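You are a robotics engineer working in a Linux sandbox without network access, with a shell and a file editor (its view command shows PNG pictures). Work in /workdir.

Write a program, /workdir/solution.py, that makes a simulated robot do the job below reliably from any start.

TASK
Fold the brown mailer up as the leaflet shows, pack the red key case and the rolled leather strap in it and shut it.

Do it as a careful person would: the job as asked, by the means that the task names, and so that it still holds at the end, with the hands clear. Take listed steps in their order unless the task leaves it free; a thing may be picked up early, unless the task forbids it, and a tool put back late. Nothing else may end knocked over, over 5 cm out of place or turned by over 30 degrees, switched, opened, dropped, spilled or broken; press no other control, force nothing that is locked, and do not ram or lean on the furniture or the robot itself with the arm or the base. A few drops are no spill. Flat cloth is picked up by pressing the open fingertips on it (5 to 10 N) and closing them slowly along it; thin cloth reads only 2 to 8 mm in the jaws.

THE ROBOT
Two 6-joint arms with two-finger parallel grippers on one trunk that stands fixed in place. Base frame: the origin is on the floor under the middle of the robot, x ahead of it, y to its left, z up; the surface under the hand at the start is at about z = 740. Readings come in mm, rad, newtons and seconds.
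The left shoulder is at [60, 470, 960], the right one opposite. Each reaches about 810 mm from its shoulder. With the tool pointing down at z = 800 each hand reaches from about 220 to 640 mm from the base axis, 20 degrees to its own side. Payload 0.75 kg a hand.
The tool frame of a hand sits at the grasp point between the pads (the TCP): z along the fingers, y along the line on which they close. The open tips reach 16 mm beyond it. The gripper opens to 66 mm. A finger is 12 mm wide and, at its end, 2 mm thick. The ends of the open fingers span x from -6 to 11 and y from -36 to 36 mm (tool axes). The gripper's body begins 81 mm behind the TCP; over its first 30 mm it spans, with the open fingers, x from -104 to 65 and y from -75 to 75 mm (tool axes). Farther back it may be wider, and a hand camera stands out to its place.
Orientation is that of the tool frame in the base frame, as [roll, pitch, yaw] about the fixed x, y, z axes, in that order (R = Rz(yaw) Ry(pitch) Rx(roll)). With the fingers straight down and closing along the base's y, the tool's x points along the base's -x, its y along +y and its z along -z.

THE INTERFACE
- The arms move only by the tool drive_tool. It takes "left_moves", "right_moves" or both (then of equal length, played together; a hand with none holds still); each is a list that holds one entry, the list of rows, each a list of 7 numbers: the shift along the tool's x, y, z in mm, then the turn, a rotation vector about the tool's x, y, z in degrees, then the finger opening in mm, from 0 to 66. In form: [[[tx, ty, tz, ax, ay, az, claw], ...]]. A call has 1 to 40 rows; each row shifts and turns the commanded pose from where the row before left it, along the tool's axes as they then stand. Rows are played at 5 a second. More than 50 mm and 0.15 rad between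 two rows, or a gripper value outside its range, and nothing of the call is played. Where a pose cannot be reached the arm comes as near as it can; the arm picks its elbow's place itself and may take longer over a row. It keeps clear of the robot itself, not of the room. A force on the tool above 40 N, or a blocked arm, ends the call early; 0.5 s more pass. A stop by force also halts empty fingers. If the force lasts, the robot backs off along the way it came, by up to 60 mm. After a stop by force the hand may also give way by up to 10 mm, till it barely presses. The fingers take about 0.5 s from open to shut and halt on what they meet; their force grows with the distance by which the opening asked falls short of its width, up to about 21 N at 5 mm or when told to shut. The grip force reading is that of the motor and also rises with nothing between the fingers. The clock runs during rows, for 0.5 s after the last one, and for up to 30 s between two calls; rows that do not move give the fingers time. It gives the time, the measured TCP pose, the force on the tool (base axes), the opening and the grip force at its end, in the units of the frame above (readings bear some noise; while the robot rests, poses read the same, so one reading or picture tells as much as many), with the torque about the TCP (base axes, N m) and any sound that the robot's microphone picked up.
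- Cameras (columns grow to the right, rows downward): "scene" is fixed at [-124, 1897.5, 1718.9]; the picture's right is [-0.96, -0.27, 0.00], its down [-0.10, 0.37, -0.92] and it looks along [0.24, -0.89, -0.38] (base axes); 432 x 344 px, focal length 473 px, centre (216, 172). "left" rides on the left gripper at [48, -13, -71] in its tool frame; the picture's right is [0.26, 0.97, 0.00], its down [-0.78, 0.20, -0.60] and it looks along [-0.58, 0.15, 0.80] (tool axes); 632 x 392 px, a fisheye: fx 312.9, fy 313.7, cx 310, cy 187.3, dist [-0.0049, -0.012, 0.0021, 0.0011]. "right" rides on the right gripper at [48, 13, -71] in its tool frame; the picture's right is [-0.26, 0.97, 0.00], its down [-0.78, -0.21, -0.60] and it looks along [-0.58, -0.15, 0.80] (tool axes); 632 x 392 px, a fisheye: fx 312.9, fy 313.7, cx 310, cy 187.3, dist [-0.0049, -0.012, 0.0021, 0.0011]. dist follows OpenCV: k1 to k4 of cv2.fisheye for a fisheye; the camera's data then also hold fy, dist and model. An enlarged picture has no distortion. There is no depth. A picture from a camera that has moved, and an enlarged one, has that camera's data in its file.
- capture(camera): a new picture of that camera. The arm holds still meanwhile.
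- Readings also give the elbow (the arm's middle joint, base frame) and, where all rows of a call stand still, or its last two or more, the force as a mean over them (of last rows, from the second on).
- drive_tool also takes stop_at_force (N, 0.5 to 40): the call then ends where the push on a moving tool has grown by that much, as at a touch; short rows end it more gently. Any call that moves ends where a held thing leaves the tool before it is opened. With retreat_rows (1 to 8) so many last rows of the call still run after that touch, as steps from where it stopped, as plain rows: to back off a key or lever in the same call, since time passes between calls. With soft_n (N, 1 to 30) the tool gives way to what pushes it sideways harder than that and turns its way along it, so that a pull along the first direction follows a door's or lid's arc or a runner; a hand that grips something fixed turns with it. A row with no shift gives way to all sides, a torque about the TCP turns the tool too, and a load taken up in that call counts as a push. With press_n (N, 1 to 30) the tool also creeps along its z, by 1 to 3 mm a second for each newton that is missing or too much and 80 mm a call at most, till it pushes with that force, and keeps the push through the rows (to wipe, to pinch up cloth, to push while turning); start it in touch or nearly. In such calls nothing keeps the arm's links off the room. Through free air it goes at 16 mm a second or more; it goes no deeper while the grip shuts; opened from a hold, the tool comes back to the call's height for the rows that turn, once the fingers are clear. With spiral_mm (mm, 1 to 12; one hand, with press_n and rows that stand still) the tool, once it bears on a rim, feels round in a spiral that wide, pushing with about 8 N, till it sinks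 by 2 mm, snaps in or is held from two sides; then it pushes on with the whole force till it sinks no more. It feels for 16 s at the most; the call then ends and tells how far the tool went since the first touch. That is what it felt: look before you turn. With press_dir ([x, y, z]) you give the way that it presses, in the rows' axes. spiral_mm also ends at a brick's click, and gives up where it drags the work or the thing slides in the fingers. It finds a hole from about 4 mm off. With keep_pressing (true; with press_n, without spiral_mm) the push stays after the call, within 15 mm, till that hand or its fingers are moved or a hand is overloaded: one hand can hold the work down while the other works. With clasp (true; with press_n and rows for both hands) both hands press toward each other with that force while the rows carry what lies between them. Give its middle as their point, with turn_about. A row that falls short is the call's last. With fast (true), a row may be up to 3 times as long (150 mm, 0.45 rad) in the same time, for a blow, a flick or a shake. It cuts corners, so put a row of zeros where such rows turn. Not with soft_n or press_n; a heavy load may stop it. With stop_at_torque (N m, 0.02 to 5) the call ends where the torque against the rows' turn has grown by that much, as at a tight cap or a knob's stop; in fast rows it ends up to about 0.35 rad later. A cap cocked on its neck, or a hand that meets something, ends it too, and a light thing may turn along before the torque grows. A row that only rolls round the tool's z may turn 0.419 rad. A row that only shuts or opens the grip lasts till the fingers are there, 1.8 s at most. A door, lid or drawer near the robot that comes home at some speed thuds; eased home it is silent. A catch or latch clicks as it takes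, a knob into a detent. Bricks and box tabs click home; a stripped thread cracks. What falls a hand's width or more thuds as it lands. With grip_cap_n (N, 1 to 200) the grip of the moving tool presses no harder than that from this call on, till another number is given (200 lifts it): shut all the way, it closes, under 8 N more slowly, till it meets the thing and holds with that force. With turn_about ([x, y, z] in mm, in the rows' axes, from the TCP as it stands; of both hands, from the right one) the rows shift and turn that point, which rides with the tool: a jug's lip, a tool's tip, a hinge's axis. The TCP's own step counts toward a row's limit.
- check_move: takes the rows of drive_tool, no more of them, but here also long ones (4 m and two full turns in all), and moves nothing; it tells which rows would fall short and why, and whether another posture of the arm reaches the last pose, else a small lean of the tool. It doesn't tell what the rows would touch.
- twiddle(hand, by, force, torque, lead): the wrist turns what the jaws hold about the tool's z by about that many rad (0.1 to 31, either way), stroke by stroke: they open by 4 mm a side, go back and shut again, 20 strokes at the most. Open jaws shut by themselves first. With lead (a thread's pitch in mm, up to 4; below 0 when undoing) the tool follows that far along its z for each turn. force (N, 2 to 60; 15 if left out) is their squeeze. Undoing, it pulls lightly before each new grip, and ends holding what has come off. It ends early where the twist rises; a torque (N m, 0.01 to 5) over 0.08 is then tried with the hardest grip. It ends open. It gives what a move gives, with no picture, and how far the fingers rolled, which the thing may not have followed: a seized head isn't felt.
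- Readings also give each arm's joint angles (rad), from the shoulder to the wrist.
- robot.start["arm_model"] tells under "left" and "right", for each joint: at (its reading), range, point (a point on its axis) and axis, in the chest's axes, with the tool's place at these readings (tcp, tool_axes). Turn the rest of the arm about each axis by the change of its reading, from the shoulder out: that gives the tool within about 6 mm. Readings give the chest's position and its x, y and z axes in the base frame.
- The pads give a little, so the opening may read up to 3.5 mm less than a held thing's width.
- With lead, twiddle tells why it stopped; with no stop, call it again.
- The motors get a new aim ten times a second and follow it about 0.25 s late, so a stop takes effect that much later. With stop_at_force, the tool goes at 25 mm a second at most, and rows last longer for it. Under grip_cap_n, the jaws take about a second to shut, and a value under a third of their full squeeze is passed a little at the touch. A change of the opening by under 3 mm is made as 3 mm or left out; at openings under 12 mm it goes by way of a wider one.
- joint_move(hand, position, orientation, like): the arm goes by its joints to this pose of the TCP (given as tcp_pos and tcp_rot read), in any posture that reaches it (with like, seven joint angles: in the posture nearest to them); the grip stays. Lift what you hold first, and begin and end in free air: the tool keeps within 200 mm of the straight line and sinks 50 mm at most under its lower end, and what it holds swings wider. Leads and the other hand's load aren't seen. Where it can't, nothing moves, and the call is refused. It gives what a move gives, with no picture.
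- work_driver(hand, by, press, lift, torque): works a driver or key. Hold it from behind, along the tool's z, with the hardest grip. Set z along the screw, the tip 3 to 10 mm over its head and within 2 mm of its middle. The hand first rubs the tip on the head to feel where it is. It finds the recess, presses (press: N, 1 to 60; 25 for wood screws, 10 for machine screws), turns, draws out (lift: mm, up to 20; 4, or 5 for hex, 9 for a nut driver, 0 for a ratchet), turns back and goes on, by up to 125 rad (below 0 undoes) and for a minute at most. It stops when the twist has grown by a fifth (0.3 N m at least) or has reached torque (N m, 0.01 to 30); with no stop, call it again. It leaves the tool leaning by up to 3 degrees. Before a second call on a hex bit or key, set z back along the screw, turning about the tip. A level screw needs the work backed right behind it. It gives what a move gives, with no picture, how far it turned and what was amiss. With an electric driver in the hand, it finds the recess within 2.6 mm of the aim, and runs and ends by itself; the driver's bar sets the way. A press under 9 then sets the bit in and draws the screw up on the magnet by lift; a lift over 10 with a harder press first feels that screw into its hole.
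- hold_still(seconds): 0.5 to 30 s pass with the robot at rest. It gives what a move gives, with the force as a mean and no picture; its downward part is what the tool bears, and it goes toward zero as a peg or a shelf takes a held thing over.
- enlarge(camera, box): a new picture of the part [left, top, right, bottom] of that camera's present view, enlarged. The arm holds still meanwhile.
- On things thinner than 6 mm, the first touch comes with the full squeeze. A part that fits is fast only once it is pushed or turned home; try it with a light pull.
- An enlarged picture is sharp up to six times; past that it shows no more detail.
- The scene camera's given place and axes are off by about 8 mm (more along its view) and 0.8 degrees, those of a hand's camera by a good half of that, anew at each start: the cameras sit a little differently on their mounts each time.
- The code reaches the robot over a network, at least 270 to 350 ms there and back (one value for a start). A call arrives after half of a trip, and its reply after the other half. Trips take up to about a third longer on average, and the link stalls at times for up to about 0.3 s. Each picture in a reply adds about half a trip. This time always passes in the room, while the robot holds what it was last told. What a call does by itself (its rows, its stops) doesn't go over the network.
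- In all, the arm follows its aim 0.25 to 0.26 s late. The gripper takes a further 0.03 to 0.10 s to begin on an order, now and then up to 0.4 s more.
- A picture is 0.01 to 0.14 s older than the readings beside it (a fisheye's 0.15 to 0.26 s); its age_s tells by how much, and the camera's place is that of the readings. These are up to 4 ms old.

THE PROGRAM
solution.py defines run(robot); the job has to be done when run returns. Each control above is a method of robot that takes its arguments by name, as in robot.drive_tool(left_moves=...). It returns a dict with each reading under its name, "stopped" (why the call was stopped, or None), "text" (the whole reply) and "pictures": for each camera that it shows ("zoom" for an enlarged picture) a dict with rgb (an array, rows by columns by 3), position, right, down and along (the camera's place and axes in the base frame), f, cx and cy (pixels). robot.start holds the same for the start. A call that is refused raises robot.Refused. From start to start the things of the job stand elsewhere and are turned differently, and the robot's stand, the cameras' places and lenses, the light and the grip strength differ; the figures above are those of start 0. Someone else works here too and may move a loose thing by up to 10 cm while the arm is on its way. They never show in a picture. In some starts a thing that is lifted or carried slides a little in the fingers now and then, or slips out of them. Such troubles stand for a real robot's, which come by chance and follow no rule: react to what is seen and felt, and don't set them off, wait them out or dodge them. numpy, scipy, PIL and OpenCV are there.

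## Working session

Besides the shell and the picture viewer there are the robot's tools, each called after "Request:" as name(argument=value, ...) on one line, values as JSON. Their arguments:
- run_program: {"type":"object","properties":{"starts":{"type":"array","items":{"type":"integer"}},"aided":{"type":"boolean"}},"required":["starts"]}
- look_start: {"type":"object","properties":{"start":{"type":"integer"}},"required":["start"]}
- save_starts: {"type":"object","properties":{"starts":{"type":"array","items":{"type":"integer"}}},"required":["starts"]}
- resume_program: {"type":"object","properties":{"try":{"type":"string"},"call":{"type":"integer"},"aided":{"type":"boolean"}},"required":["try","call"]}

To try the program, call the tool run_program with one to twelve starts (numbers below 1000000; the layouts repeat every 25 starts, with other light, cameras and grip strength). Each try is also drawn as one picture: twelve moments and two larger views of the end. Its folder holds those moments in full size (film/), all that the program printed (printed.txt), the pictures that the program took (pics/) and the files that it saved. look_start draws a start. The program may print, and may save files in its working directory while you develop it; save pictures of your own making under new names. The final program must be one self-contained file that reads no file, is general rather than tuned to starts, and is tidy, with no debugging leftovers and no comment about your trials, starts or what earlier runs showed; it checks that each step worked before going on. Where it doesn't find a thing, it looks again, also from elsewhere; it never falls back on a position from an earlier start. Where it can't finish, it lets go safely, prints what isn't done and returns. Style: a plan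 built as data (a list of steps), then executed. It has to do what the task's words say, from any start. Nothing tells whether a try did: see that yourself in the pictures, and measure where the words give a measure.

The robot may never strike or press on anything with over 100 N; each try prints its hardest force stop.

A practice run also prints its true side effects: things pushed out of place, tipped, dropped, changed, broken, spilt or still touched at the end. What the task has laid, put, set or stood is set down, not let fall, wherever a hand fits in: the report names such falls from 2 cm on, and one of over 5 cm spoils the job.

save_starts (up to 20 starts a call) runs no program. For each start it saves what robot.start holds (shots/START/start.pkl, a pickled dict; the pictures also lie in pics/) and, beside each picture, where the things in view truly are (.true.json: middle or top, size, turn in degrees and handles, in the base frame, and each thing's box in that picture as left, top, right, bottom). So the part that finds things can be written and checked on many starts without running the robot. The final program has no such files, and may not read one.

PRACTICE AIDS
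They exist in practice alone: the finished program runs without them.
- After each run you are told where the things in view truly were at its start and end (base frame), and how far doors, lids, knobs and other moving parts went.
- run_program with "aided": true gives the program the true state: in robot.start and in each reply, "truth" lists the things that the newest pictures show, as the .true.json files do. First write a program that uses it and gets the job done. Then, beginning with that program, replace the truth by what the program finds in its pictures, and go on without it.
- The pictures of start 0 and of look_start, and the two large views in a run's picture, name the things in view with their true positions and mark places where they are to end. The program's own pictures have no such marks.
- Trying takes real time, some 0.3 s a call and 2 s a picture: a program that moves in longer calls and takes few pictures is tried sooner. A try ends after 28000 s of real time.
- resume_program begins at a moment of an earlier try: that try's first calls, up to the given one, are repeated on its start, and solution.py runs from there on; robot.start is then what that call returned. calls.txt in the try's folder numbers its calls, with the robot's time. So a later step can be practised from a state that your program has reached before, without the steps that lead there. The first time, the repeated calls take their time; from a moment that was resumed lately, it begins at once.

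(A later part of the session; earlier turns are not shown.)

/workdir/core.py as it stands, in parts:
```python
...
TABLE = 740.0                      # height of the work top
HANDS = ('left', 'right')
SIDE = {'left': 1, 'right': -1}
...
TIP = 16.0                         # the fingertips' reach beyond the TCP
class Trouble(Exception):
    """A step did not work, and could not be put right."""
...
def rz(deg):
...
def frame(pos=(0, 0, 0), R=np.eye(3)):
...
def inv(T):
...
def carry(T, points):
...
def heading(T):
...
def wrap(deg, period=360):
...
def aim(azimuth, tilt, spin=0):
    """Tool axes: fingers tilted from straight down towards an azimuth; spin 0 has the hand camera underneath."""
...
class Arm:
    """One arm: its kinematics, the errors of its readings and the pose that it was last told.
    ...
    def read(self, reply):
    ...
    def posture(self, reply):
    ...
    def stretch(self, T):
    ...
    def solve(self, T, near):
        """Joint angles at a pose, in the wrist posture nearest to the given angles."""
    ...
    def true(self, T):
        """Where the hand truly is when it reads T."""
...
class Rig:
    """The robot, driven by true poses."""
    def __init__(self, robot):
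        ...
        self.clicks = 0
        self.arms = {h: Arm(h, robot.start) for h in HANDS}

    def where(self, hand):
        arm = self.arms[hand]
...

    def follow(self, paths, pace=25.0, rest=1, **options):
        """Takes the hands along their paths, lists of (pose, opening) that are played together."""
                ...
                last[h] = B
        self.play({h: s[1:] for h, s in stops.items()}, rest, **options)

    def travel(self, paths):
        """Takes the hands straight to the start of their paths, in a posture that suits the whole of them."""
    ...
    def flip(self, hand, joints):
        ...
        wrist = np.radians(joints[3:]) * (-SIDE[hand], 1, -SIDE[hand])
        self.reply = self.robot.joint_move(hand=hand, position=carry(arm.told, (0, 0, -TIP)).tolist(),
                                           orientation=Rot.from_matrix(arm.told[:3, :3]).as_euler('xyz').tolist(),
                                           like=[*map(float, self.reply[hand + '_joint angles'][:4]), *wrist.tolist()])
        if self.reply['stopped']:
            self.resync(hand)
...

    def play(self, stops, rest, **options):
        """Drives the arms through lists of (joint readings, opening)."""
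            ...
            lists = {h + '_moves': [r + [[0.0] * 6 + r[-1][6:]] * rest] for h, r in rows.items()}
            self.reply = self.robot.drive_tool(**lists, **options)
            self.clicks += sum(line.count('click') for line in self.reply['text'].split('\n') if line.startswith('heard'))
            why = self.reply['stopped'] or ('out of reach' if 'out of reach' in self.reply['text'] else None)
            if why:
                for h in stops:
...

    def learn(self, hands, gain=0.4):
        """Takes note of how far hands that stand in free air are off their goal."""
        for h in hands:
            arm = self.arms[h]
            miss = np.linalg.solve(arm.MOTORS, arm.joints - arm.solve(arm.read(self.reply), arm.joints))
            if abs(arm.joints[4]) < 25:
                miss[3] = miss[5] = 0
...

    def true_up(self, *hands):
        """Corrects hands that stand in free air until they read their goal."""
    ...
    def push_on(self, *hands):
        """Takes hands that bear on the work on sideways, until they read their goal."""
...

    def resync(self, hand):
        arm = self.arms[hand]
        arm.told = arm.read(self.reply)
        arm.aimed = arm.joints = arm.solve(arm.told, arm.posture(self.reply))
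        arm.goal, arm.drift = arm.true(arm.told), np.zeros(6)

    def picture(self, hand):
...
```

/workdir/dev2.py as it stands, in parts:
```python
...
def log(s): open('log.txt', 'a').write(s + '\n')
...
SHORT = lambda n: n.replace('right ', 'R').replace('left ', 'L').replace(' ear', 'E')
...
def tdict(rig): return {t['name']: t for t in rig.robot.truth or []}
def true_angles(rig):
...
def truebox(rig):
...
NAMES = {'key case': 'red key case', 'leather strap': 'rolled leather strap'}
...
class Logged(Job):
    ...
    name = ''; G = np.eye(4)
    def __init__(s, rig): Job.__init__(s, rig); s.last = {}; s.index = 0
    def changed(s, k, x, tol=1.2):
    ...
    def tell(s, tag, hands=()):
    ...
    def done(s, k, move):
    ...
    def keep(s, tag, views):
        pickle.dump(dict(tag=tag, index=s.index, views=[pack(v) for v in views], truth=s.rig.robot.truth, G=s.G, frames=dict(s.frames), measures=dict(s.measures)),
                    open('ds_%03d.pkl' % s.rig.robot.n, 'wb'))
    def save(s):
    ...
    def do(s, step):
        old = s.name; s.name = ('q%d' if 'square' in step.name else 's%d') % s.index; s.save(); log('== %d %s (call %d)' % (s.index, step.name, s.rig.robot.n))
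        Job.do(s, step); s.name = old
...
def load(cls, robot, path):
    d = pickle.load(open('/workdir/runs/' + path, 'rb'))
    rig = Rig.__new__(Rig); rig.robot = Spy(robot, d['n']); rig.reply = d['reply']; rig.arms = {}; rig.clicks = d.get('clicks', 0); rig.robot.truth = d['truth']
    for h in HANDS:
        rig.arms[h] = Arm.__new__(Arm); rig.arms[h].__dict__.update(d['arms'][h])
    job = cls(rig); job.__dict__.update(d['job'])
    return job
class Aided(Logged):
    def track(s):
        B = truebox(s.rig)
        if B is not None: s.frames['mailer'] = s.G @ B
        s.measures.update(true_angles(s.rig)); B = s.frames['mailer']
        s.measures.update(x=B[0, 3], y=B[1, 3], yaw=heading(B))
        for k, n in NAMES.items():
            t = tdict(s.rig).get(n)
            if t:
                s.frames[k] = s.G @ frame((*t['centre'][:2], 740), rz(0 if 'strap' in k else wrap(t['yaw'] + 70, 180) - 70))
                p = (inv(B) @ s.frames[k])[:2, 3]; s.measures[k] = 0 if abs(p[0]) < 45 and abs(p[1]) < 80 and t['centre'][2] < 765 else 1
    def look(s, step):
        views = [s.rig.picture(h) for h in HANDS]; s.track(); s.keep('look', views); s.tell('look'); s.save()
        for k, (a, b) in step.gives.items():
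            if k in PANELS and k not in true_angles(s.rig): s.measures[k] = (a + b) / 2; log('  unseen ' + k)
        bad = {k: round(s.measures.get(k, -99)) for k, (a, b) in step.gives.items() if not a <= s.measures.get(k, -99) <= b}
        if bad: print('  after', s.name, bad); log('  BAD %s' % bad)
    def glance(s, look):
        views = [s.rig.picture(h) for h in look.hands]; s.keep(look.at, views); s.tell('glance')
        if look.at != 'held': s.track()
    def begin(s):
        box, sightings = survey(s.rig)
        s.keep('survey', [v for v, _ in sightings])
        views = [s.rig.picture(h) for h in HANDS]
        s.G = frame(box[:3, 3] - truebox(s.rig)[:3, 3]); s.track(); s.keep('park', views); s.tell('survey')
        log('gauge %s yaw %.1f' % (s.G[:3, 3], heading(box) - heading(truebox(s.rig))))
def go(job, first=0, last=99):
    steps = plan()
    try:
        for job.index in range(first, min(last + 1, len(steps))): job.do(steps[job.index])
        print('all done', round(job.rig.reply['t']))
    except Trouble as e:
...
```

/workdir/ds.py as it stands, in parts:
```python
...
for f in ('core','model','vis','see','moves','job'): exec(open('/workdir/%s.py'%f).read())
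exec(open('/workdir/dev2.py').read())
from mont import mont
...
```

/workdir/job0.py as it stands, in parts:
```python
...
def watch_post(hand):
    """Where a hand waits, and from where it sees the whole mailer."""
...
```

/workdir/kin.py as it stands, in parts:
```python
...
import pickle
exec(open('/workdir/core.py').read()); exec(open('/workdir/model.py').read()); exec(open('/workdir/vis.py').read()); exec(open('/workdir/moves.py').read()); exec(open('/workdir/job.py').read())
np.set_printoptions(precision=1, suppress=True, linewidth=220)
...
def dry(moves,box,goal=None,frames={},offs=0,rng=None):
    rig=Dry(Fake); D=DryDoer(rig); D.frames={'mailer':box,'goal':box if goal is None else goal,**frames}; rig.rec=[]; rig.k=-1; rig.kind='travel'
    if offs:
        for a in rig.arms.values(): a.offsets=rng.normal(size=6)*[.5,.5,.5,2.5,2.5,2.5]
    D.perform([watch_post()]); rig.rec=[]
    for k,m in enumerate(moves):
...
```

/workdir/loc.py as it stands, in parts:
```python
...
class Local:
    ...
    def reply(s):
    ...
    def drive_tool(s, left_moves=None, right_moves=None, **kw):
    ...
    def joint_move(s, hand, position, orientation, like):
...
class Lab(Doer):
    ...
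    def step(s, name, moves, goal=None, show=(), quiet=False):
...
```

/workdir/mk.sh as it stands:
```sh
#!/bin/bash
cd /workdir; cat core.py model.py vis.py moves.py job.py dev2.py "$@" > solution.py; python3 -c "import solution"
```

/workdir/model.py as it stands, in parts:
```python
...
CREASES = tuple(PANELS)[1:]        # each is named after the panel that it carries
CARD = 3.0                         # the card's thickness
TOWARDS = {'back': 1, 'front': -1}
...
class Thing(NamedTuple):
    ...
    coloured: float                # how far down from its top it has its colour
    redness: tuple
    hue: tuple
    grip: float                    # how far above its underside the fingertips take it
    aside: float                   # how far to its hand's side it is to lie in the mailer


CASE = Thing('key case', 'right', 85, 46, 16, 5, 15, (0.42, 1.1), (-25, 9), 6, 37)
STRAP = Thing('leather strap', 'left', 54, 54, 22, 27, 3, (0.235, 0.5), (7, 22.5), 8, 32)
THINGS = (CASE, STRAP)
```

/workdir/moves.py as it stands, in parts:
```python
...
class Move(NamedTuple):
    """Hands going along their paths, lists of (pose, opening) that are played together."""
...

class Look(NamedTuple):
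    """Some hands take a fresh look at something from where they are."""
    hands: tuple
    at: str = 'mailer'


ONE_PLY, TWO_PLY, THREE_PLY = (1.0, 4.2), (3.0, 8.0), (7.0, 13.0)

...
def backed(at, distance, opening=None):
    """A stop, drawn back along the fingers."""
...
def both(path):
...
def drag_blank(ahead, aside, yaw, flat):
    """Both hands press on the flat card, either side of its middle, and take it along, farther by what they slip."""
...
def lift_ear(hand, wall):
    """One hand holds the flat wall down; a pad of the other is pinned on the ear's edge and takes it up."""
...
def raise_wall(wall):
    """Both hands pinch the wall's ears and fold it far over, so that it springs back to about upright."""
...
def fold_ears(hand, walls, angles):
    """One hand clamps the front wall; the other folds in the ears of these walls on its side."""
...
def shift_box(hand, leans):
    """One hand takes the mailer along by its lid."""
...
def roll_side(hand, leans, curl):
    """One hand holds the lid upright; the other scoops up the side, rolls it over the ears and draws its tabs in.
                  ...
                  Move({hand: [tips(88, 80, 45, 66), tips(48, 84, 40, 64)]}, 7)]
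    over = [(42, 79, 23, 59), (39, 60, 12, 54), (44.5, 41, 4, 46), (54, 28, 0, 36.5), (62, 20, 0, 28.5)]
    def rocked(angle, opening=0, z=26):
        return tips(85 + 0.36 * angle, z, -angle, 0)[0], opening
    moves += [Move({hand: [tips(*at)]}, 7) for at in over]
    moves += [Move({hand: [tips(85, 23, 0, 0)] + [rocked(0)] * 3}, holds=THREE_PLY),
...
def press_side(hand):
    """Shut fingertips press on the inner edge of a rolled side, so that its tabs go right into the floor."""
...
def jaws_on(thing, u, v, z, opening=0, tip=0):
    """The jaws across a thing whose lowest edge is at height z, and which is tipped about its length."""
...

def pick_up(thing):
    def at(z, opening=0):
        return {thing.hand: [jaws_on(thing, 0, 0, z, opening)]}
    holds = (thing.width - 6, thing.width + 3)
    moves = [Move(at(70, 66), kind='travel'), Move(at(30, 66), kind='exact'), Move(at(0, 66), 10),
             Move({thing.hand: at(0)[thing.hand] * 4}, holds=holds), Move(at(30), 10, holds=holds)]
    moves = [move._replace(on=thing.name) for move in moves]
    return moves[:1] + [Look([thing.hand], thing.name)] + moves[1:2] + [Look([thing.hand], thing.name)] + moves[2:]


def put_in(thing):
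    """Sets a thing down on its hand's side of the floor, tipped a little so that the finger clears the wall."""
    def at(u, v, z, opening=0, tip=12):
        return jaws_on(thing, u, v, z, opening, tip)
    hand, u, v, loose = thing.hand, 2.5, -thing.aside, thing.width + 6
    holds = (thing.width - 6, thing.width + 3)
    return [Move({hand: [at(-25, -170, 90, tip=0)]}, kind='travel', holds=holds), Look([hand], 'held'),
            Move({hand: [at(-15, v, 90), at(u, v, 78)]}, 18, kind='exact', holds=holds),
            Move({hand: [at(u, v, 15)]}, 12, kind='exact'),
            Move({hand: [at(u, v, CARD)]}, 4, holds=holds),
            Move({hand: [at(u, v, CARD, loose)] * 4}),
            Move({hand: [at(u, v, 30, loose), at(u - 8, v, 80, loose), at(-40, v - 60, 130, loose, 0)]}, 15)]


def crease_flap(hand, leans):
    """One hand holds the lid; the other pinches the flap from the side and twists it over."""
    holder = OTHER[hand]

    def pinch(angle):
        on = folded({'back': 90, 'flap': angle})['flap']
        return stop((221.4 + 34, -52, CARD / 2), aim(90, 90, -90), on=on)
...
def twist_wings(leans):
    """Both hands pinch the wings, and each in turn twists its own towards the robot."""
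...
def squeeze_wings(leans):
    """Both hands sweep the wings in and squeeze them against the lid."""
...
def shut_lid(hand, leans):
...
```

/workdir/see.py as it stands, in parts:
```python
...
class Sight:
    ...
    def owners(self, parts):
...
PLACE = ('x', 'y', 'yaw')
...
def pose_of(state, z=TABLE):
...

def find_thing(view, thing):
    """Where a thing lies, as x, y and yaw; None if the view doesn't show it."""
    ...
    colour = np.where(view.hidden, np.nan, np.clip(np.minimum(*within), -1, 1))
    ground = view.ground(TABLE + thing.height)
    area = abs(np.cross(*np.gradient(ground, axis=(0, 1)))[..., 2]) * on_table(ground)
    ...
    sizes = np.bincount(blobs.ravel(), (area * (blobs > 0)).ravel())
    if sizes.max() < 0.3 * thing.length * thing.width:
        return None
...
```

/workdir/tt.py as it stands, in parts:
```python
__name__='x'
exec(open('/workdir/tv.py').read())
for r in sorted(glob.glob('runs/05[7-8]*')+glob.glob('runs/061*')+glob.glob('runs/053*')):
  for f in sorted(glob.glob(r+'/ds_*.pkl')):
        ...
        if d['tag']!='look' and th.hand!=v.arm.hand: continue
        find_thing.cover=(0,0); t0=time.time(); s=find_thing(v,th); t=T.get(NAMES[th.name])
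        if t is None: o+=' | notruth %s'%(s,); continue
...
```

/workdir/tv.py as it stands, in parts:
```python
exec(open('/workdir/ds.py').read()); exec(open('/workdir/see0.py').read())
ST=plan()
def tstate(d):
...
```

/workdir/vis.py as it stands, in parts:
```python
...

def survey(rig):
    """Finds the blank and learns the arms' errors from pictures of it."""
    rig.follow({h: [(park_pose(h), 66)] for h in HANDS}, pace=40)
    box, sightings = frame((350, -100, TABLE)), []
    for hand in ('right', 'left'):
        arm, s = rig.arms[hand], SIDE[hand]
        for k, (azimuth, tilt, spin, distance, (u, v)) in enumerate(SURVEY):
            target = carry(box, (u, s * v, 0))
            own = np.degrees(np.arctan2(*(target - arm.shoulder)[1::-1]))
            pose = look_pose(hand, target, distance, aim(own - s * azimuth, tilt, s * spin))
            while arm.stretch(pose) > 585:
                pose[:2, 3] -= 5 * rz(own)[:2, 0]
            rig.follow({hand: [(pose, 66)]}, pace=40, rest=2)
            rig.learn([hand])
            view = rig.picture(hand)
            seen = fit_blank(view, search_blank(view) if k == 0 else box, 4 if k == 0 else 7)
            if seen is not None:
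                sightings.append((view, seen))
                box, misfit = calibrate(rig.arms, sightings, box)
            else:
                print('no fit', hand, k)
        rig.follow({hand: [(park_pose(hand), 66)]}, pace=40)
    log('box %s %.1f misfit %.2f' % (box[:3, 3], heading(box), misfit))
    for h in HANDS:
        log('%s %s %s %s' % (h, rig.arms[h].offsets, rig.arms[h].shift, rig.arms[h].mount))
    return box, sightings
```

View /workdir/pics/a.png

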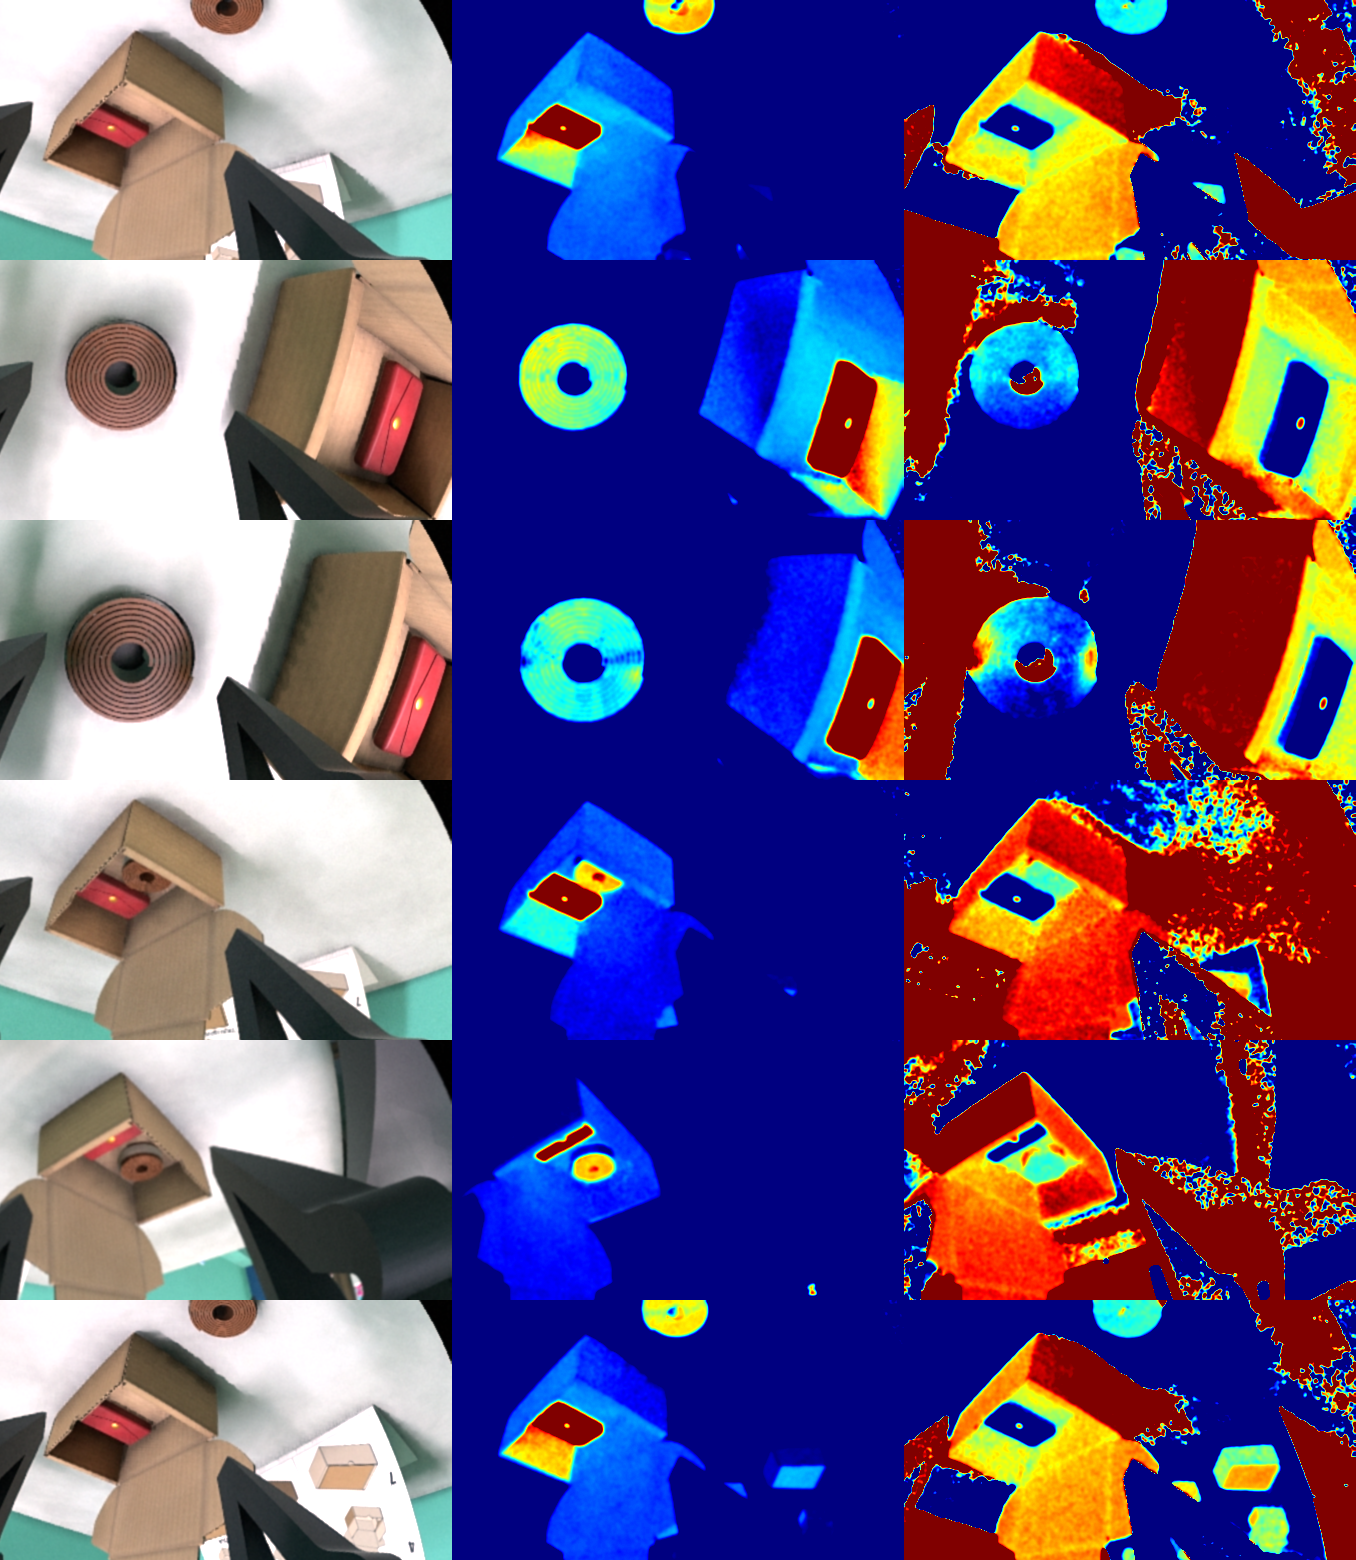

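```bash
cd /workdir && python3 - <<'EOF'
s=open('see.py').read()
a=s.index("def find_thing"); b=s.index("    ground = view.ground(TABLE + thing.height)")
s=s[:a]+'''def find_thing(view, thing, mailer):
    """Where a thing lies on the table or on the mailer's floor, as x, y and yaw; None if the view doesn't show it."""
    panel = np.uint8(Sight(view, view.light, 1).owners(mailer_parts(mailer))).reshape(view.light.shape)
    panel = cv2.dilate(panel, np.ones((5, 5)))
    red, green, _ = np.moveaxis(cv2.GaussianBlur(view.rgb, (0, 0), 1.2), -1, 0)
    redness, (low, high) = (red - green) / (red + 3), thing.redness
    colour = np.minimum(redness - low - 0.11 * (panel == 1), high - redness) / 0.05
    colour = np.where(view.hidden | (panel > 1), np.nan, np.clip(np.minimum(colour, (150 - view.light) / 20), -1, 1))
'''+s[b:]
s=s.replace("if sizes.max() < 0.3 *","if sizes.max() < 0.25 *")
open('see.py','w').write(s)
s=open('model.py').read()
s=s.replace("    redness: tuple\n    hue: tuple\n","    redness: tuple                 # the range of (red - green) / red\n").replace("(0.42, 1.1), (-25, 9)","(0.4, 1.1)").replace("(0.235, 0.5), (7, 22.5)","(0.17, 0.5)")
open('model.py','w').write(s)
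s=open('tt.py').read()
s=s.replace("find_thing(v,th)","find_thing(v,th,tstate(d)[0])").replace("+glob.glob('runs/053*')","")
open('tt.py','w').write(s)
EOF
OMP_NUM_THREADS=1 python3 tt.py | awk '{k=$0; sub(/^[^ ]+ [^ ]+ /,"",k); sub(/[0-9.]+s$/,"",k); if (k!=p) print; p=k}' | sed 's/None (0.00 0.0)/-/g' | awk 'NR<22 || NR%2'
```

```text
57_start0 037 park  | lL -5 1 -0 (0.96 0.8) | rK 6 0 -0 (0.86 0.9) 0.3s
57_start17 037 park  | lL -4 1 -0 (0.97 0.8) | rK 2 1 1 (0.84 1.0) 0.3s
57_start2 037 park  | lL -4 1 -0 (0.95 0.8) | rK 4 -2 1 (0.84 0.9) 0.2s
58_start16 037 park  | lL -5 1 -0 (0.97 0.8) | rK -2 -2 1 (0.88 0.7) 0.3s
58_start3 037 park  | lL -4 1 -0 (0.95 0.8) | rK 3 -2 0 (0.84 0.9) 0.3s
58_start3 334 key   | rK 2 1 0 (0.90 0.9) 0.5s
58_start3 339 key   | rK 2 0 0 (0.90 0.9) 0.9s
58_start3 354 look  | lKin 3 -9 2 (0.96 0.7) | lL - | rKin - | rL 1 -1 -0 (0.69 0.6) 0.3s
58_start3 356 leat  | lL -2 -0 -0 (0.92 0.6) 0.3s
58_start3 360 leat  | lL -3 -1 -0 (0.93 0.6) 0.4s
58_start3 378 look  | lKin 11 -9 -1 (0.95 0.8) | lLin 1 -4 -0 (0.96 0.5) | rKin - | rLin 0 3 -0 (0.97 0.7) 0.2s
58_start3 406 look  | lKin 4 -10 0 (0.95 0.7) | lLin 2 -6 -0 (0.95 0.6) | rKin - | rLin 1 2 -0 (0.98 0.7) 0.2s
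58_start4 037 park  | lL -8 0 -0 (0.96 0.8) | rK 6 -1 0 (0.89 0.9) 0.2s
61_start1 037 park  | lL 3 1 -0 (0.98 0.7) | rK -4 -2 -1 (0.94 0.5) 0.3s
61_start5 037 park  | lL -1 1 -0 (0.98 0.8) | rK -1 -2 -3 (0.85 0.9) 0.2s
61_start5 308 look  | lK -6 1 1 (0.84 0.6) | lL - | rK - | rL - 0.1s
61_start5 310 key   | rK -3 0 0 (0.90 0.9) 0.5s
61_start5 315 key   | rK -2 0 -0 (0.91 0.9) 0.8s
61_start5 332 look  | lKin 4 -10 -0 (0.96 0.7) | lL - | rKin - | rL - 0.1s
61_start5 334 leat  | lL 1 -0 -0 (0.95 0.7) 0.2s
61_start5 339 leat  | lL 0 -0 -0 (0.96 0.7) 0.3s
61_start5 350 leat  | lL 0 -0 -0 (0.96 0.7) 0.2s
61_start5 364 look  | lKin 4 -10 2 (0.97 0.7) | lL -0 -0 -0 (0.99 0.6) | rKin - | rL - 0.1s
61_start5 371 leat  | lL -1 -1 -0 (0.96 0.7) 0.3s
61_start5 382 leat  | lL -1 0 0 (0.96 0.7) 0.2s
61_start5 396 look  | lKin 4 -10 0 (0.96 0.7) | lL -1 -0 -0 (0.99 0.6) | rKin - | rL - 0.1s
61_start5 403 leat  | lL -1 -1 -0 (0.96 0.7) 0.3s
61_start6 037 park  | lL 2 1 -0 (0.97 0.8) | rK 0 -1 -0 (0.85 0.9) 0.2s
61_start6 310 key   | rK -0 1 -2 (0.92 0.9) 0.3s
61_start6 332 leat  | lL 2 0 -0 (0.93 0.6) 0.2s
61_start6 346 look  | lKin 8 -11 2 (0.96 0.8) | lL 1 -0 -0 (0.98 0.6) | rKin 5 -0 0 (0.92 0.3) | rL - 0.1s
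61_start6 351 leat  | lL 1 0 -0 (0.94 0.6) 0.2s
61_start6 362 leat  | lL 2 -1 -0 (0.93 0.6) 0.2s
61_start6 376 look  | lKin 12 -10 1 (0.94 0.8) | lL 2 1 0 (0.98 0.5) | rKin 5 -0 0 (0.92 0.3) | rL - 0.1s
61_start6 381 leat  | lL 1 0 -0 (0.94 0.6) 0.2s
61_start6 392 leat  | lL 1 -0 -0 (0.93 0.6) 0.2s
61_start6 403 look  | lKin 3 -10 0 (0.96 0.8) | lL 1 -0 -0 (0.98 0.6) | rKin -2 -0 0 (0.92 0.3) | rL - 0.1s
61_start7 307 look  | lK -9 14 -36 (0.79 0.5) | lL - | rK - | rL - 0.1s
61_start7 313 key   | rK -2 -1 0 (0.89 0.9) 0.4s
61_start7 330 leat  | lL -3 -0 -0 (0.91 0.6) 0.2s
61_start7 350 look  | lKin 2 -7 2 (0.96 0.8) | lLin -0 -3 -0 (0.95 0.5) | rKin - | rLin 2 3 -0 (0.96 0.6) 0.2s
```

```bash
cd /workdir && python3 - <<'EOF'
# ---- core: refusals
s=open('core.py').read()
s=s.replace('''        self.reply = self.robot.joint_move(hand=hand, position=carry(arm.told, (0, 0, -TIP)).tolist(),
                                           orientation=Rot.from_matrix(arm.told[:3, :3]).as_euler('xyz').tolist(),
                                           like=[*map(float, self.reply[hand + '_joint angles'][:4]), *wrist.tolist()])
''','''        self.call(self.robot.joint_move, [hand], hand=hand, position=carry(arm.told, (0, 0, -TIP)).tolist(),
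                  orientation=Rot.from_matrix(arm.told[:3, :3]).as_euler('xyz').tolist(),
                  like=[*map(float, self.reply[hand + '_joint angles'][:4]), *wrist.tolist()])
''')
s=s.replace('''            self.reply = self.robot.drive_tool(**lists, **options)
            self.clicks += sum(line.count('click') for line in self.reply['text'].split('\\n') if line.startswith('heard'))
''','''            self.call(self.robot.drive_tool, stops, **lists)
''')
s=s.replace('''    def follow(self, paths, pace=25.0, rest=1, **options):''','''    def call(self, control, hands, **arguments):
        """Uses a control that moves these hands, and counts the clicks that are heard."""
        try:
            self.reply = control(**arguments)
        except self.robot.Refused as refusal:
            for h in hands:
                self.resync(h)
                self.arms[h].told = self.accepted[h]
            raise Trouble('the move was refused: %s' % refusal) from None
        self.accepted = {h: arm.told for h, arm in self.arms.items()}
        self.clicks += sum(line.count('click') for line in self.reply['text'].split('\\n') if line.startswith('heard'))

    def follow(self, paths, pace=25.0, rest=1):''')
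s=s.replace("for h, s in stops.items()}, rest, **options)","for h, s in stops.items()}, rest)").replace("def play(self, stops, rest, **options):","def play(self, stops, rest):")
s=s.replace('''        self.arms = {h: Arm(h, robot.start) for h in HANDS}
''','''        self.arms = {h: Arm(h, robot.start) for h in HANDS}
        self.accepted = {h: arm.told for h, arm in self.arms.items()}
''')
s=s.replace('''        arm.told = arm.read(self.reply)
''','''        arm.told = self.accepted[hand] = arm.read(self.reply)
''')
s=s.replace('''            for h in hands:
                self.resync(h)
                self.arms[h].told = self.accepted[h]
''','''            for h in hands:
                self.resync(h, self.accepted[h])
''')
s=s.replace('''    def resync(self, hand):
        arm = self.arms[hand]
        arm.told = self.accepted[hand] = arm.read(self.reply)
        arm.aimed = arm.joints = arm.solve(arm.told, arm.posture(self.reply))
        arm.goal, arm.drift = arm.true(arm.told), np.zeros(6)
''','''    def resync(self, hand, told=None):
        """Goes on from where a hand has stopped."""
        arm = self.arms[hand]
        read = arm.read(self.reply)
        arm.told = self.accepted[hand] = read if told is None else told
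        arm.aimed = arm.joints = arm.solve(read, arm.posture(self.reply))
        arm.goal, arm.drift = arm.true(read), np.zeros(6)
''')
open('core.py','w').write(s)

# ---- survey
s=open('vis.py').read()
a=s.index('def survey(rig):')
s=s[:a]+'''def survey(rig):
    """Finds the flat blank, and learns the arms' errors from pictures of it; begins anew if they don't agree."""
    rig.follow({h: [(park_pose(h), 66)] for h in HANDS}, pace=40)
    box = frame((350, -100, TABLE))
    for _ in range(3):
        sightings, misfit = [], np.inf
        for hand in HANDS[::-1]:
            arm, s = rig.arms[hand], SIDE[hand]
            for azimuth, tilt, spin, distance, (u, v) in SURVEY:
                target = carry(box, (u, s * v, 0))
                own = np.degrees(np.arctan2(*(target - arm.shoulder)[1::-1]))
                pose = look_pose(hand, target, distance, aim(own - s * azimuth, tilt, s * spin))
                while arm.stretch(pose) > 585:
                    pose[:2, 3] -= 5 * rz(own)[:2, 0]
                rig.follow({hand: [(pose, 66)]}, pace=40, rest=2)
                rig.learn([hand])
                view = rig.picture(hand)
                seen = fit_blank(view, box, 7) if sightings else None
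                if seen is None:
                    seen = fit_blank(view, search_blank(view), 4)
                if seen is not None:
                    sightings.append((view, seen))
                    box, misfit = calibrate(rig.arms, sightings, box)
            rig.follow({hand: [(park_pose(hand), 66)]}, pace=40)
        survey.info = misfit, sightings
        if misfit < 1.3 and len(sightings) > 1.5 * len(SURVEY):
            return box
    raise Trouble('cannot find the flat blank')
'''
open('vis.py','w').write(s)

# ---- moves
s=open('moves.py').read()
a=s.index('class Look(NamedTuple)'); b=s.index('ONE_PLY, TWO_PLY')
s=s[:a]+'''class Look(NamedTuple):
    """A hand looks for its thing from one post after another; with no posts, it makes sure of it from where it is."""
    thing: Thing
    posts: tuple = ()


'''+s[b:]
a=s.index('def pick_up(thing)'); b=s.index('def crease_flap')
s=s[:a]+'''def pick_up(thing):
    def at(z, opening=0, **options):
        return Move({thing.hand: [jaws_on(thing, 0, 0, z, opening)]}, on=thing.name, **options)
    posts = [Move({thing.hand: [(frame((x, y, z), aim(azimuth, 0)), 66)]}, kind='travel', on='table')
             for x, y, z, azimuth in ((340, -330, 210, 30), (440, -380, 230, 0), (330, -440, 230, -20), (300, -260, 260, 70))]
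    return [Look(thing, posts), at(70, 66, kind='travel'), Look(thing), at(30, 66, kind='exact'), Look(thing),
            at(0, 66, pace=10), at(0)._replace(paths={thing.hand: [jaws_on(thing, 0, 0, 0)] * 4}, holds=thing.holds),
            at(40, pace=10, holds=thing.holds)]


def put_back(thing):
    def at(*stops, **options):
        return Move({thing.hand: [jaws_on(thing, 0, 0, z, opening) for z, opening in stops]}, on=thing.name, **options)
    return [at((90, 0), kind='travel'), at((15, 0), kind='exact'), at((0, 0), pace=4), at(*[(0, 66)] * 4), at((90, 66))]


def put_in(thing):
    """Sets a thing down on its hand's side of the floor, tipped a little so that the finger clears the wall."""
    def at(u, v, z, opening=0, tip=12):
        return jaws_on(thing, u, v, z, opening, tip)
    hand, u, v, loose = thing.hand, 2.5, -thing.aside, thing.width + 6
    return [Move({hand: [at(-25, -170, 90, tip=0)]}, kind='travel', holds=thing.holds),
            Move({hand: [at(-15, v, 90), at(u, v, 78)]}, 18, kind='exact', holds=thing.holds),
            Move({hand: [at(u, v, 15)]}, 12, kind='exact'),
            Move({hand: [at(u, v, CARD)]}, 4),
            Move({hand: [at(u, v, CARD, loose)] * 4}),
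            Move({hand: [at(u, v, 30, loose), at(u - 8, v, 80, loose), at(-40, v - 60, 130, loose, 0)]}, 15)]


'''+s[b:]
s=s.replace('''    def at(z, opening=0, **options):
        return Move({thing.hand: [jaws_on(thing, 0, 0, z, opening)]}, on=thing.name, **options)
''','').replace('''def pick_up(thing):
''','''def over(thing, *stops, **options):
    """A move to heights and openings over the place where a thing was found."""
    return Move({thing.hand: [jaws_on(thing, 0, 0, z, opening) for z, opening in stops]}, on=thing.name, **options)


def pick_up(thing):
''')
a=s.index('    return [Look(thing, posts)'); b=s.index('def put_in')
s=s[:a]+'''    return [Look(thing, posts), over(thing, (70, 66), kind='travel'),
            Look(thing), over(thing, (30, 66), kind='exact'),
            Look(thing), over(thing, (0, 66), pace=10),
            over(thing, *[(0, 0)] * 4, holds=thing.holds), over(thing, (40, 0), pace=10, holds=thing.holds)]


def put_back(thing):
    return [over(thing, (90, 0), kind='travel'), over(thing, (15, 0), kind='exact'), over(thing, (0, 0), pace=4),
            over(thing, *[(0, 66)] * 4), over(thing, (90, 66))]


'''+s[b:]
s=s.replace("    over = [(42, 79","    tuck = [(42, 79").replace("for at in over]","for at in tuck]")
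open('moves.py','w').write(s)
s=open('model.py').read()
s=s.replace('''it is to lie in the mailer
''','''it is to lie in the mailer

    @property
    def holds(self):
        """The range in which the opening reads while the jaws hold it."""
        return self.width - 6, self.width + 4
''')
open('model.py','w').write(s)
EOF
cat > job.py <<'EOF'

# ---------------------------------------------------------------- the plan
# The state holds the mailer's place, the angles of its creases, the clicks heard at each side's tabs, and whether
# each thing lies inside.

class Step(NamedTuple):
    name: str
    moves: Callable                # makes the moves from the state as it is
    gives: dict                    # the ranges in which entries of the state have to lie afterwards
    goal: float = 0                # how far ahead of the robot the step takes the mailer
    needs: 'Step' = None           # what has to hold before each try
    tries: int = 3
    renews: 'Step' = None          # what is done again after a try that failed
    mishap: dict = None            # how the creases lie when a try fails


LANE = -15                         # how far to the left the mailer is worked on
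ANY = (-180, 180)


def square(x):
    return Step('lay the blank square', lambda s: drag_blank(s['x'] - x, s['y'] - LANE, s['yaw'], s['back'] < 15),
                {'x': (x - 12, x + 22), 'y': (LANE - 20, LANE + 20), 'yaw': (-7, 7)}, x, tries=5)


NEAR = Step('bring the mailer near', lambda s: shift_box('left' if s['y'] > LANE else 'right', s['back']),
            {'x': (368, 398), 'y': (LANE - 12, LANE + 18), 'yaw': (-6, 6)}, 382, tries=4)


def wall_steps(wall, x):
    ears = {hand: '%s %s ear' % (hand, wall) for hand in HANDS}
    lifts = [Step('lift the ' + ear, lambda s, hand=hand: lift_ear(hand, wall), {ear: (28, 60)}, needs=square(x), tries=5)
             for hand, ear in ears.items()]
    return lifts + [Step('raise the %s wall' % wall, lambda s: raise_wall(wall),
                         {wall: (66, 100), **dict.fromkeys(ears.values(), ANY)}, 432, square(x))]


def ear_step(hand):
    ears = {wall: '%s %s ear' % (hand, wall) for wall in TOWARDS}
    return Step('fold in the %s ears' % hand, lambda s: fold_ears(hand, [w for w in ears if s[ears[w]] < 80], s),
                dict.fromkeys(ears.values(), (80, 110)), 425, square(425))


def side_steps(hand):
    creases = [hand + ' ' + panel for panel in ('outer', 'top', 'inner')]
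    stands = dict(zip(creases, ((83, 97), (55, 110), (60, 130))))
    sprung = dict(zip(creases, (51, 44, 67)))
    roll = Step('roll the %s side over its ears' % hand, lambda s: roll_side(hand, s['back'], sum(s[c] for c in creases)),
                {**stands, hand + ' clicks': ANY}, needs=NEAR, tries=4, mishap=sprung)
    return [roll, Step('press the %s side home' % hand, lambda s: press_side(hand),
                       {**stands, hand + ' clicks': (2, np.inf)}, renews=roll, mishap=sprung)]


def pack_step(thing):
    return Step('pack the ' + thing.name, lambda s: pick_up(thing) + put_in(thing), {thing.name: (1, 1)}, needs=NEAR, tries=6)


WINGS = ('left wing', 'right wing')
PLAN = [*wall_steps('back', 322), *wall_steps('front', 432),
        ear_step('right'), ear_step('left'),
        *side_steps('left'), *side_steps('right'),
        pack_step(CASE), pack_step(STRAP),
        Step('crease the flap', lambda s: crease_flap('left', s['back']), {'flap': (46, 78)}, needs=NEAR),
        Step('crease the wings', lambda s: twist_wings(s['back']), dict.fromkeys(WINGS, (38, 72)), 375),
        Step('fold in the wings', lambda s: squeeze_wings(s['back']), dict.fromkeys(WINGS, (84, 108))),
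        Step('shut the lid', lambda s: shut_lid('right', s['back']), {'lid': (84, 98), 'flap': (75, 105)},
             mishap={'lid': 45, 'flap': 65})]


# ---------------------------------------------------------------- doing it

MIRROR = np.diag([1.0, -1, 1, 1])
WATCH_POSTS = [Move(both([(look_pose('right', np.array([-15.0, -15, 25]), distance, aim(azimuth, tilt)), 66)]),
                    kind='travel', on='expected') for distance, azimuth, tilt in ((385, 70, 28), (450, 80, 15))]


def placed(base, hand, path):
    M = MIRROR if hand == 'left' else np.eye(4)
    return [(base @ M @ T @ M, opening) for T, opening in path]


class Job:
    """Carries out steps, and keeps track of the state."""

    def __init__(self, rig):
        self.rig = rig
        self.frames = {'table': frame((0, 0, TABLE))}
        self.state = dict.fromkeys([*CREASES, 'left clicks', 'right clicks', CASE.name, STRAP.name], 0)

    def begin(self):
        box = self.frames['mailer'] = survey(self.rig)
        self.state.update(x=box[0, 3], y=box[1, 3], yaw=heading(box))

    def meets(self, step):
        return all(low <= self.state[name] <= high for name, (low, high) in step.gives.items())

    def do(self, step):
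        for attempt in range(step.tries):
            if step.needs and not self.meets(step.needs):
                self.do(step.needs)
            if step.renews and attempt:
                self.do(step.renews)
            self.frames['goal'] = frame((step.goal, LANE, TABLE))
            self.rig.clicks = 0
            try:
                self.perform(step.moves(self.state))
            except Trouble as trouble:
                print('%s: %s' % (step.name, trouble))
                self.let_go()
            self.look(step)
            if self.meets(step):
                return
        raise Trouble('cannot ' + step.name)

    def perform(self, moves):
        for k, move in enumerate(moves):
            if isinstance(move, Look):
                self.seek(*move)
                continue
            if move.kind == 'travel':
                self.rig.travel({h: self.ahead(h, moves[k:]) for h in move.paths})
            else:
                self.rig.follow({h: placed(self.frames[move.on], h, path) for h, path in move.paths.items()}, move.pace)
            if move.kind == 'exact':
                self.rig.true_up(*move.paths)
            if move.kind == 'firm':
                self.rig.push_on(*move.paths)
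            self.done(k, move)
            for hand in move.paths if move.holds else ():
                opening = self.rig.reply[hand + '_width']
                if not move.holds[0] <= opening <= move.holds[1]:
                    raise Trouble('the %s jaws read %.1f mm' % (hand, opening))

    def ahead(self, hand, moves):
        """A hand's stops up to its next travel."""
        own = [move for move in moves if isinstance(move, Move) and hand in move.paths]
        own = own[:1] + list(itertools.takewhile(lambda move: move.kind != 'travel', own[1:]))
        return [at for move in own for at in placed(self.frames[move.on], hand, move.paths[hand])]

    def look(self, step):
        """Sees from the watch posts what a step has come to."""
        before = self.state
        worked = [name for name in step.gives if name in CREASES]
        hoped = {**before, **{name: np.mean(step.gives[name]) for name in worked}}
        if step.goal:
            hoped.update(x=step.goal, y=LANE, yaw=0)
        guesses = [hoped, before] + ([{**before, **step.mishap}] if step.mishap else [])
        shifted = [{**guess, 'x': guess['x'] + x, 'y': guess['y'] + y, 'yaw': yaw} for guess in guesses
                   for x, y, yaw in itertools.product((-50, 50), (-50, 50), (-20, 20))]
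        self.frames['expected'] = frame((hoped['x'], hoped['y'], TABLE))
        for post in WATCH_POSTS:
            self.perform([post])
            views = [self.rig.picture(h) for h in HANDS]
            state = fit_mailer(views, guesses, worked) or fit_mailer(views, shifted, worked)
            self.seen(views, state)
            if state:
                break
        else:
            raise Trouble('cannot find the mailer')
        self.state, self.frames['mailer'] = state, pose_of(state)
        for name in step.gives:
            if name.endswith('clicks'):
                state[name] += self.rig.clicks
        for thing in THINGS:
            if thing.name in step.gives:
                state[thing.name] = int(any(self.inside(find_thing(view, thing, state)) for view in views))

    def inside(self, place):
        if not place:
            return False
        u, v, _ = (inv(self.frames['mailer']) @ pose_of(place))[:3, 3]
        return abs(u) < 50 and abs(v) < 80

    def seek(self, thing, posts):
        """Finds a thing on the table, and chooses the way round in which the jaws take it."""
        for post in posts or [None]:
            self.perform([post] if post else [])
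            view = self.rig.picture(thing.hand)
            place = find_thing(view, thing, self.state)
            self.seen([view], place, thing)
            if place and not self.inside(place):
                break
        else:
            raise Trouble('cannot see the %s on the table' % thing.name)
        if thing.length == thing.width:
            place['yaw'] = -65 * SIDE[thing.hand]
        elif posts:
            place['yaw'] = wrap(place['yaw'] + 70, 180) - 70
            if place['x'] < 300 and abs(place['yaw']) < 55:
                place['yaw'] += 180             # the hand's bulky side has to clear the robot's stand
        if not posts:
            was = self.frames[thing.name]
            turned = wrap(place['yaw'] - heading(was), 180)
            place['yaw'] = heading(was) + turned
            if np.linalg.norm((pose_of(place) - was)[:3, 3]) > 15 or abs(turned) > 20:
                raise Trouble('the %s is not where it was' % thing.name)
        self.frames[thing.name] = pose_of(place)

    def let_go(self):
        """Puts back a thing that is held; opens the jaws a little and draws the hands back along their fingers."""
        rig = self.rig
        for _ in range(3):
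            try:
                for thing in THINGS:
                    if rig.arms[thing.hand].width == 0 and thing.name in self.frames and rig.reply[thing.hand + '_width'] > 25:
                        here = rig.where(thing.hand)
                        rig.follow({thing.hand: [(frame((0, 0, max(0, TABLE + 100 - here[2, 3]))) @ here, 0)]}, 15)
                        self.perform(put_back(thing))
                here = {h: (rig.where(h), min(66, rig.reply[h + '_width'] + 32)) for h in HANDS}
                low = {h: [at] * 3 + [backed(at, 90)] for h, at in here.items() if at[0][2, 3] < TABLE + 200}
                if low:
                    rig.follow(low, 15)
                return
            except Trouble as trouble:
                print('letting go: %s' % trouble)
EOF
cat > main.py <<'EOF'


def run(robot):
    job = Job(Rig(robot))
    remaining = list(PLAN)
    try:
        job.begin()
        while remaining:
            job.do(remaining[0])
            remaining.pop(0)
        print('The mailer is folded, packed and shut.')
    except Trouble as trouble:
        job.let_go()
        print('Stopped: %s. Not done: %s.' % (trouble, '; '.join(step.name for step in remaining)))
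EOF
python3 - <<'EOF'
s=open('/workdir/dev2.py').read()
s=s.replace("def __init__(s, rig): Job.__init__(s, rig); s.last = {}; s.index = 0","def __init__(s, rig): Job.__init__(s, rig); s.last = {}; s.index = 0")
s=s.replace("measures=dict(s.measures))","measures=dict(s.state))")
s=s.replace("rig.clicks = d.get('clicks', 0); rig.robot.truth = d['truth']","rig.clicks = 0; rig.robot.truth = d['truth']")
s=s.replace('''    job = cls(rig); job.__dict__.update(d['job'])
''','''    rig.accepted = {h: a.told for h, a in rig.arms.items()}
    job = cls(rig); job.__dict__.update(d['job'])
    if 'measures' in d['job']: job.state = {**Job(rig).state, **job.measures, 'key case': 0, 'leather strap': 0}; job.frames['table'] = frame((0, 0, TABLE))
''')
s=s.replace("('q%d' if 'square' in step.name else 's%d')","('q%d' if 'square' in step.name or 'near' in step.name else 's%d')")
a=s.index('class Aided(Logged)')
s=s[:a]+'''class Aided(Logged):
    def seen(s, views, state, thing=None):
        s.keep(thing.name if thing else 'look', views)
        if thing:
            t = tdict(s.rig).get(NAMES[thing.name])
            log('  SEEK %s %s true %s' % (thing.name, state and {k: round(v) for k, v in state.items()}, t and (carry(s.G, t['centre']), t['yaw']))); return
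        s.tell('look'); B = truebox(s.rig); A = true_angles(s.rig)
        o = '  SEE cover %.3f ' % fit_mailer.cover
        if state:
            o += '(%.0f %.0f %.1f) ' % tuple(state[k] for k in PLACE)
            if B is not None: B = s.G @ B; o += 'e(%.1f %.1f %.1f) ' % (state['x'] - B[0, 3], state['y'] - B[1, 3], state['yaw'] - heading(B))
            o += ' '.join('%s %d/%s' % (SHORT(k), round(state[k]), round(A[k]) if k in A else '?') for k in CREASES if (abs(state[k] - A[k]) > 6 if k in A else False) or abs(state[k] - s.state[k]) > 3)
        log(o)
    def look(s, step):
        Job.look(s, step); s.save()
        bad = {k: round(s.state[k]) for k, (a, b) in step.gives.items() if not a <= s.state[k] <= b}
        if bad: print('  after', s.name, bad); log('  BAD %s' % bad)
    def begin(s):
        Job.begin(s); box = s.frames['mailer']
        s.keep('survey', [v for v, _ in survey.info[1]])
        B = truebox(s.rig)
        if B is not None: s.G = frame(box[:3, 3] - B[:3, 3]); log('gauge %s yaw %.1f' % (s.G[:3, 3], heading(box) - heading(B)))
        log('survey %s %.1f misfit %.2f n %d' % (box[:3, 3], heading(box), survey.info[0], len(survey.info[1]))); s.tell('survey')
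def go(job, first=0, last=99):
    try:
        for job.index in range(first, min(last + 1, len(PLAN))): job.do(PLAN[job.index])
        print('all done', round(job.rig.reply['t']))
    except Trouble as e:
        job.let_go(); print('GAVE UP at', job.index, e); log('GAVE UP %s' % e)
    job.save()
'''
open('/workdir/dev2.py','w').write(s)
s=open('/workdir/kin.py').read()
s=s.replace("exec(open('/workdir/moves.py')","exec(open('/workdir/see.py').read()); exec(open('/workdir/moves.py')").replace("D.frames={'mailer':box,","D.frames={'mailer':box,'expected':frame(box[:3,3]),'table':frame((0,0,740)),").replace("watch_post()","WATCH_POSTS[0]").replace("stops, rest, **o","stops, rest")
open('/workdir/kin.py','w').write(s)
s=open('/workdir/tv.py').read()
s=s.replace("ST=plan()","ST=PLAN")
open('/workdir/tv.py','w').write(s)
EOF
sed -i 's/vis.py moves.py/vis.py see.py moves.py/' mk.sh; ./mk.sh r1.py; cat > k6.py <<'EOF'
exec(open('kin.py').read())
F=lambda x,y=-15,a=0: frame((x,y,740),rz(a))
for x,y in ((300,-130),(322,-15),(432,-15),(450,20),(400,-130)):
    print('posts',x,y,[dry([p,p._replace(kind='plain')],F(x,y))[0] for p in WATCH_POSTS])
for th in THINGS:
    posts=pick_up(th)[0].posts
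    print(th.name,'posts',dry(posts+[posts[-1]._replace(kind='plain')],F(382))[0])
    s=-SIDE[th.hand]
    for x,y in (((220,-350),(310,-350),(420,-440),(520,-440),(520,-350),(350,-540),(350,-250),(250,-480)) if th is CASE else ((230,283),(320,283),(420,283),(520,283),(400,383),(300,383),(350,183))):
        o=''
        for yaw in ((-69,-40,0,40,80,109) if th is CASE else (-65,)):
            if x<300 and abs(yaw)<55 and th is CASE: yaw+=180
            r,R=dry([posts[0]]+pick_up(th)+put_in(th),F(382),frames={th.name:F(x,y,yaw)})
            o+=' | %d: %s'%(yaw,r.split('[')[0].split()[1])
        print(th.name,x,y,o)
EOF
python3 k6.py
```

```text
posts 300 -130 ['margin 18@0r pitch 36@1l step 0@1r', 'margin 24@0r pitch 72@1l step 0@1l']
posts 322 -15 ['margin 29@0r pitch 38@1l step 0@1l', 'margin 35@0r pitch 73@1l step 0@1l']
posts 432 -15 ['margin 43@0r pitch 41@1l step 0@1l', 'margin 46@0r pitch 76@1l step 0@1l']
posts 450 20 ['margin 45@0l pitch 42@1r step 0@1r', 'margin 45@0l pitch 77@1r step 0@1l']
posts 400 -130 ['margin 30@0r pitch 38@1l step 0@1l', 'margin 36@0r pitch 76@1l step 0@1l']
key case posts margin 37@0r pitch 80@4r step 0@4r
key case 220 -350  | -69: 17@12r | 140: 17@12r | 180: 17@12r | 220: 17@12r | 80: 10@6r | 109: 16@6r
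key case 310 -350  | -69: 17@12r | -40: 17@12r | 0: 17@12r | 40: 17@12r | 80: 17@12r | 109: 17@12r
key case 420 -440  | -69: 17@12r | -40: 17@12r | 0: 3@2r | 40: 17@12r | 80: 17@12r | 109: 17@12r
key case 520 -440  | -69: 17@12r | -40: 17@12r | 0: 0@2r | 40: 17@12r | 80: 17@12r | 109: 17@12r
key case 520 -350  | -69: 17@12r | -40: 17@12r | 0: 16@2r | 40: 17@12r | 80: 17@12r | 109: 17@12r
key case 350 -540  | -69: 17@12r | -40: 17@12r | 0: 17@12r | 40: 17@12r | 80: 17@12r | 109: 17@12r
key case 350 -250  | -69: 17@12r | -40: 17@12r | 0: 17@12r | 40: 0@2r | 80: 17@12r | 109: 17@12r
key case 250 -480  | -69: 13@8r | 140: 17@12r | 180: 17@12r | 220: 17@12r | 80: 17@12r | 109: 17@12r
leather strap posts margin 40@0l pitch 80@4l step 0@4l
leather strap 230 283  | -65: 10@12l
leather strap 320 283  | -65: 10@12l
leather strap 420 283  | -65: 10@12l
leather strap 520 283  | -65: 10@12l
leather strap 400 383  | -65: 10@12l
leather strap 300 383  | -65: 10@12l
leather strap 350 183  | -65: 10@12l
```

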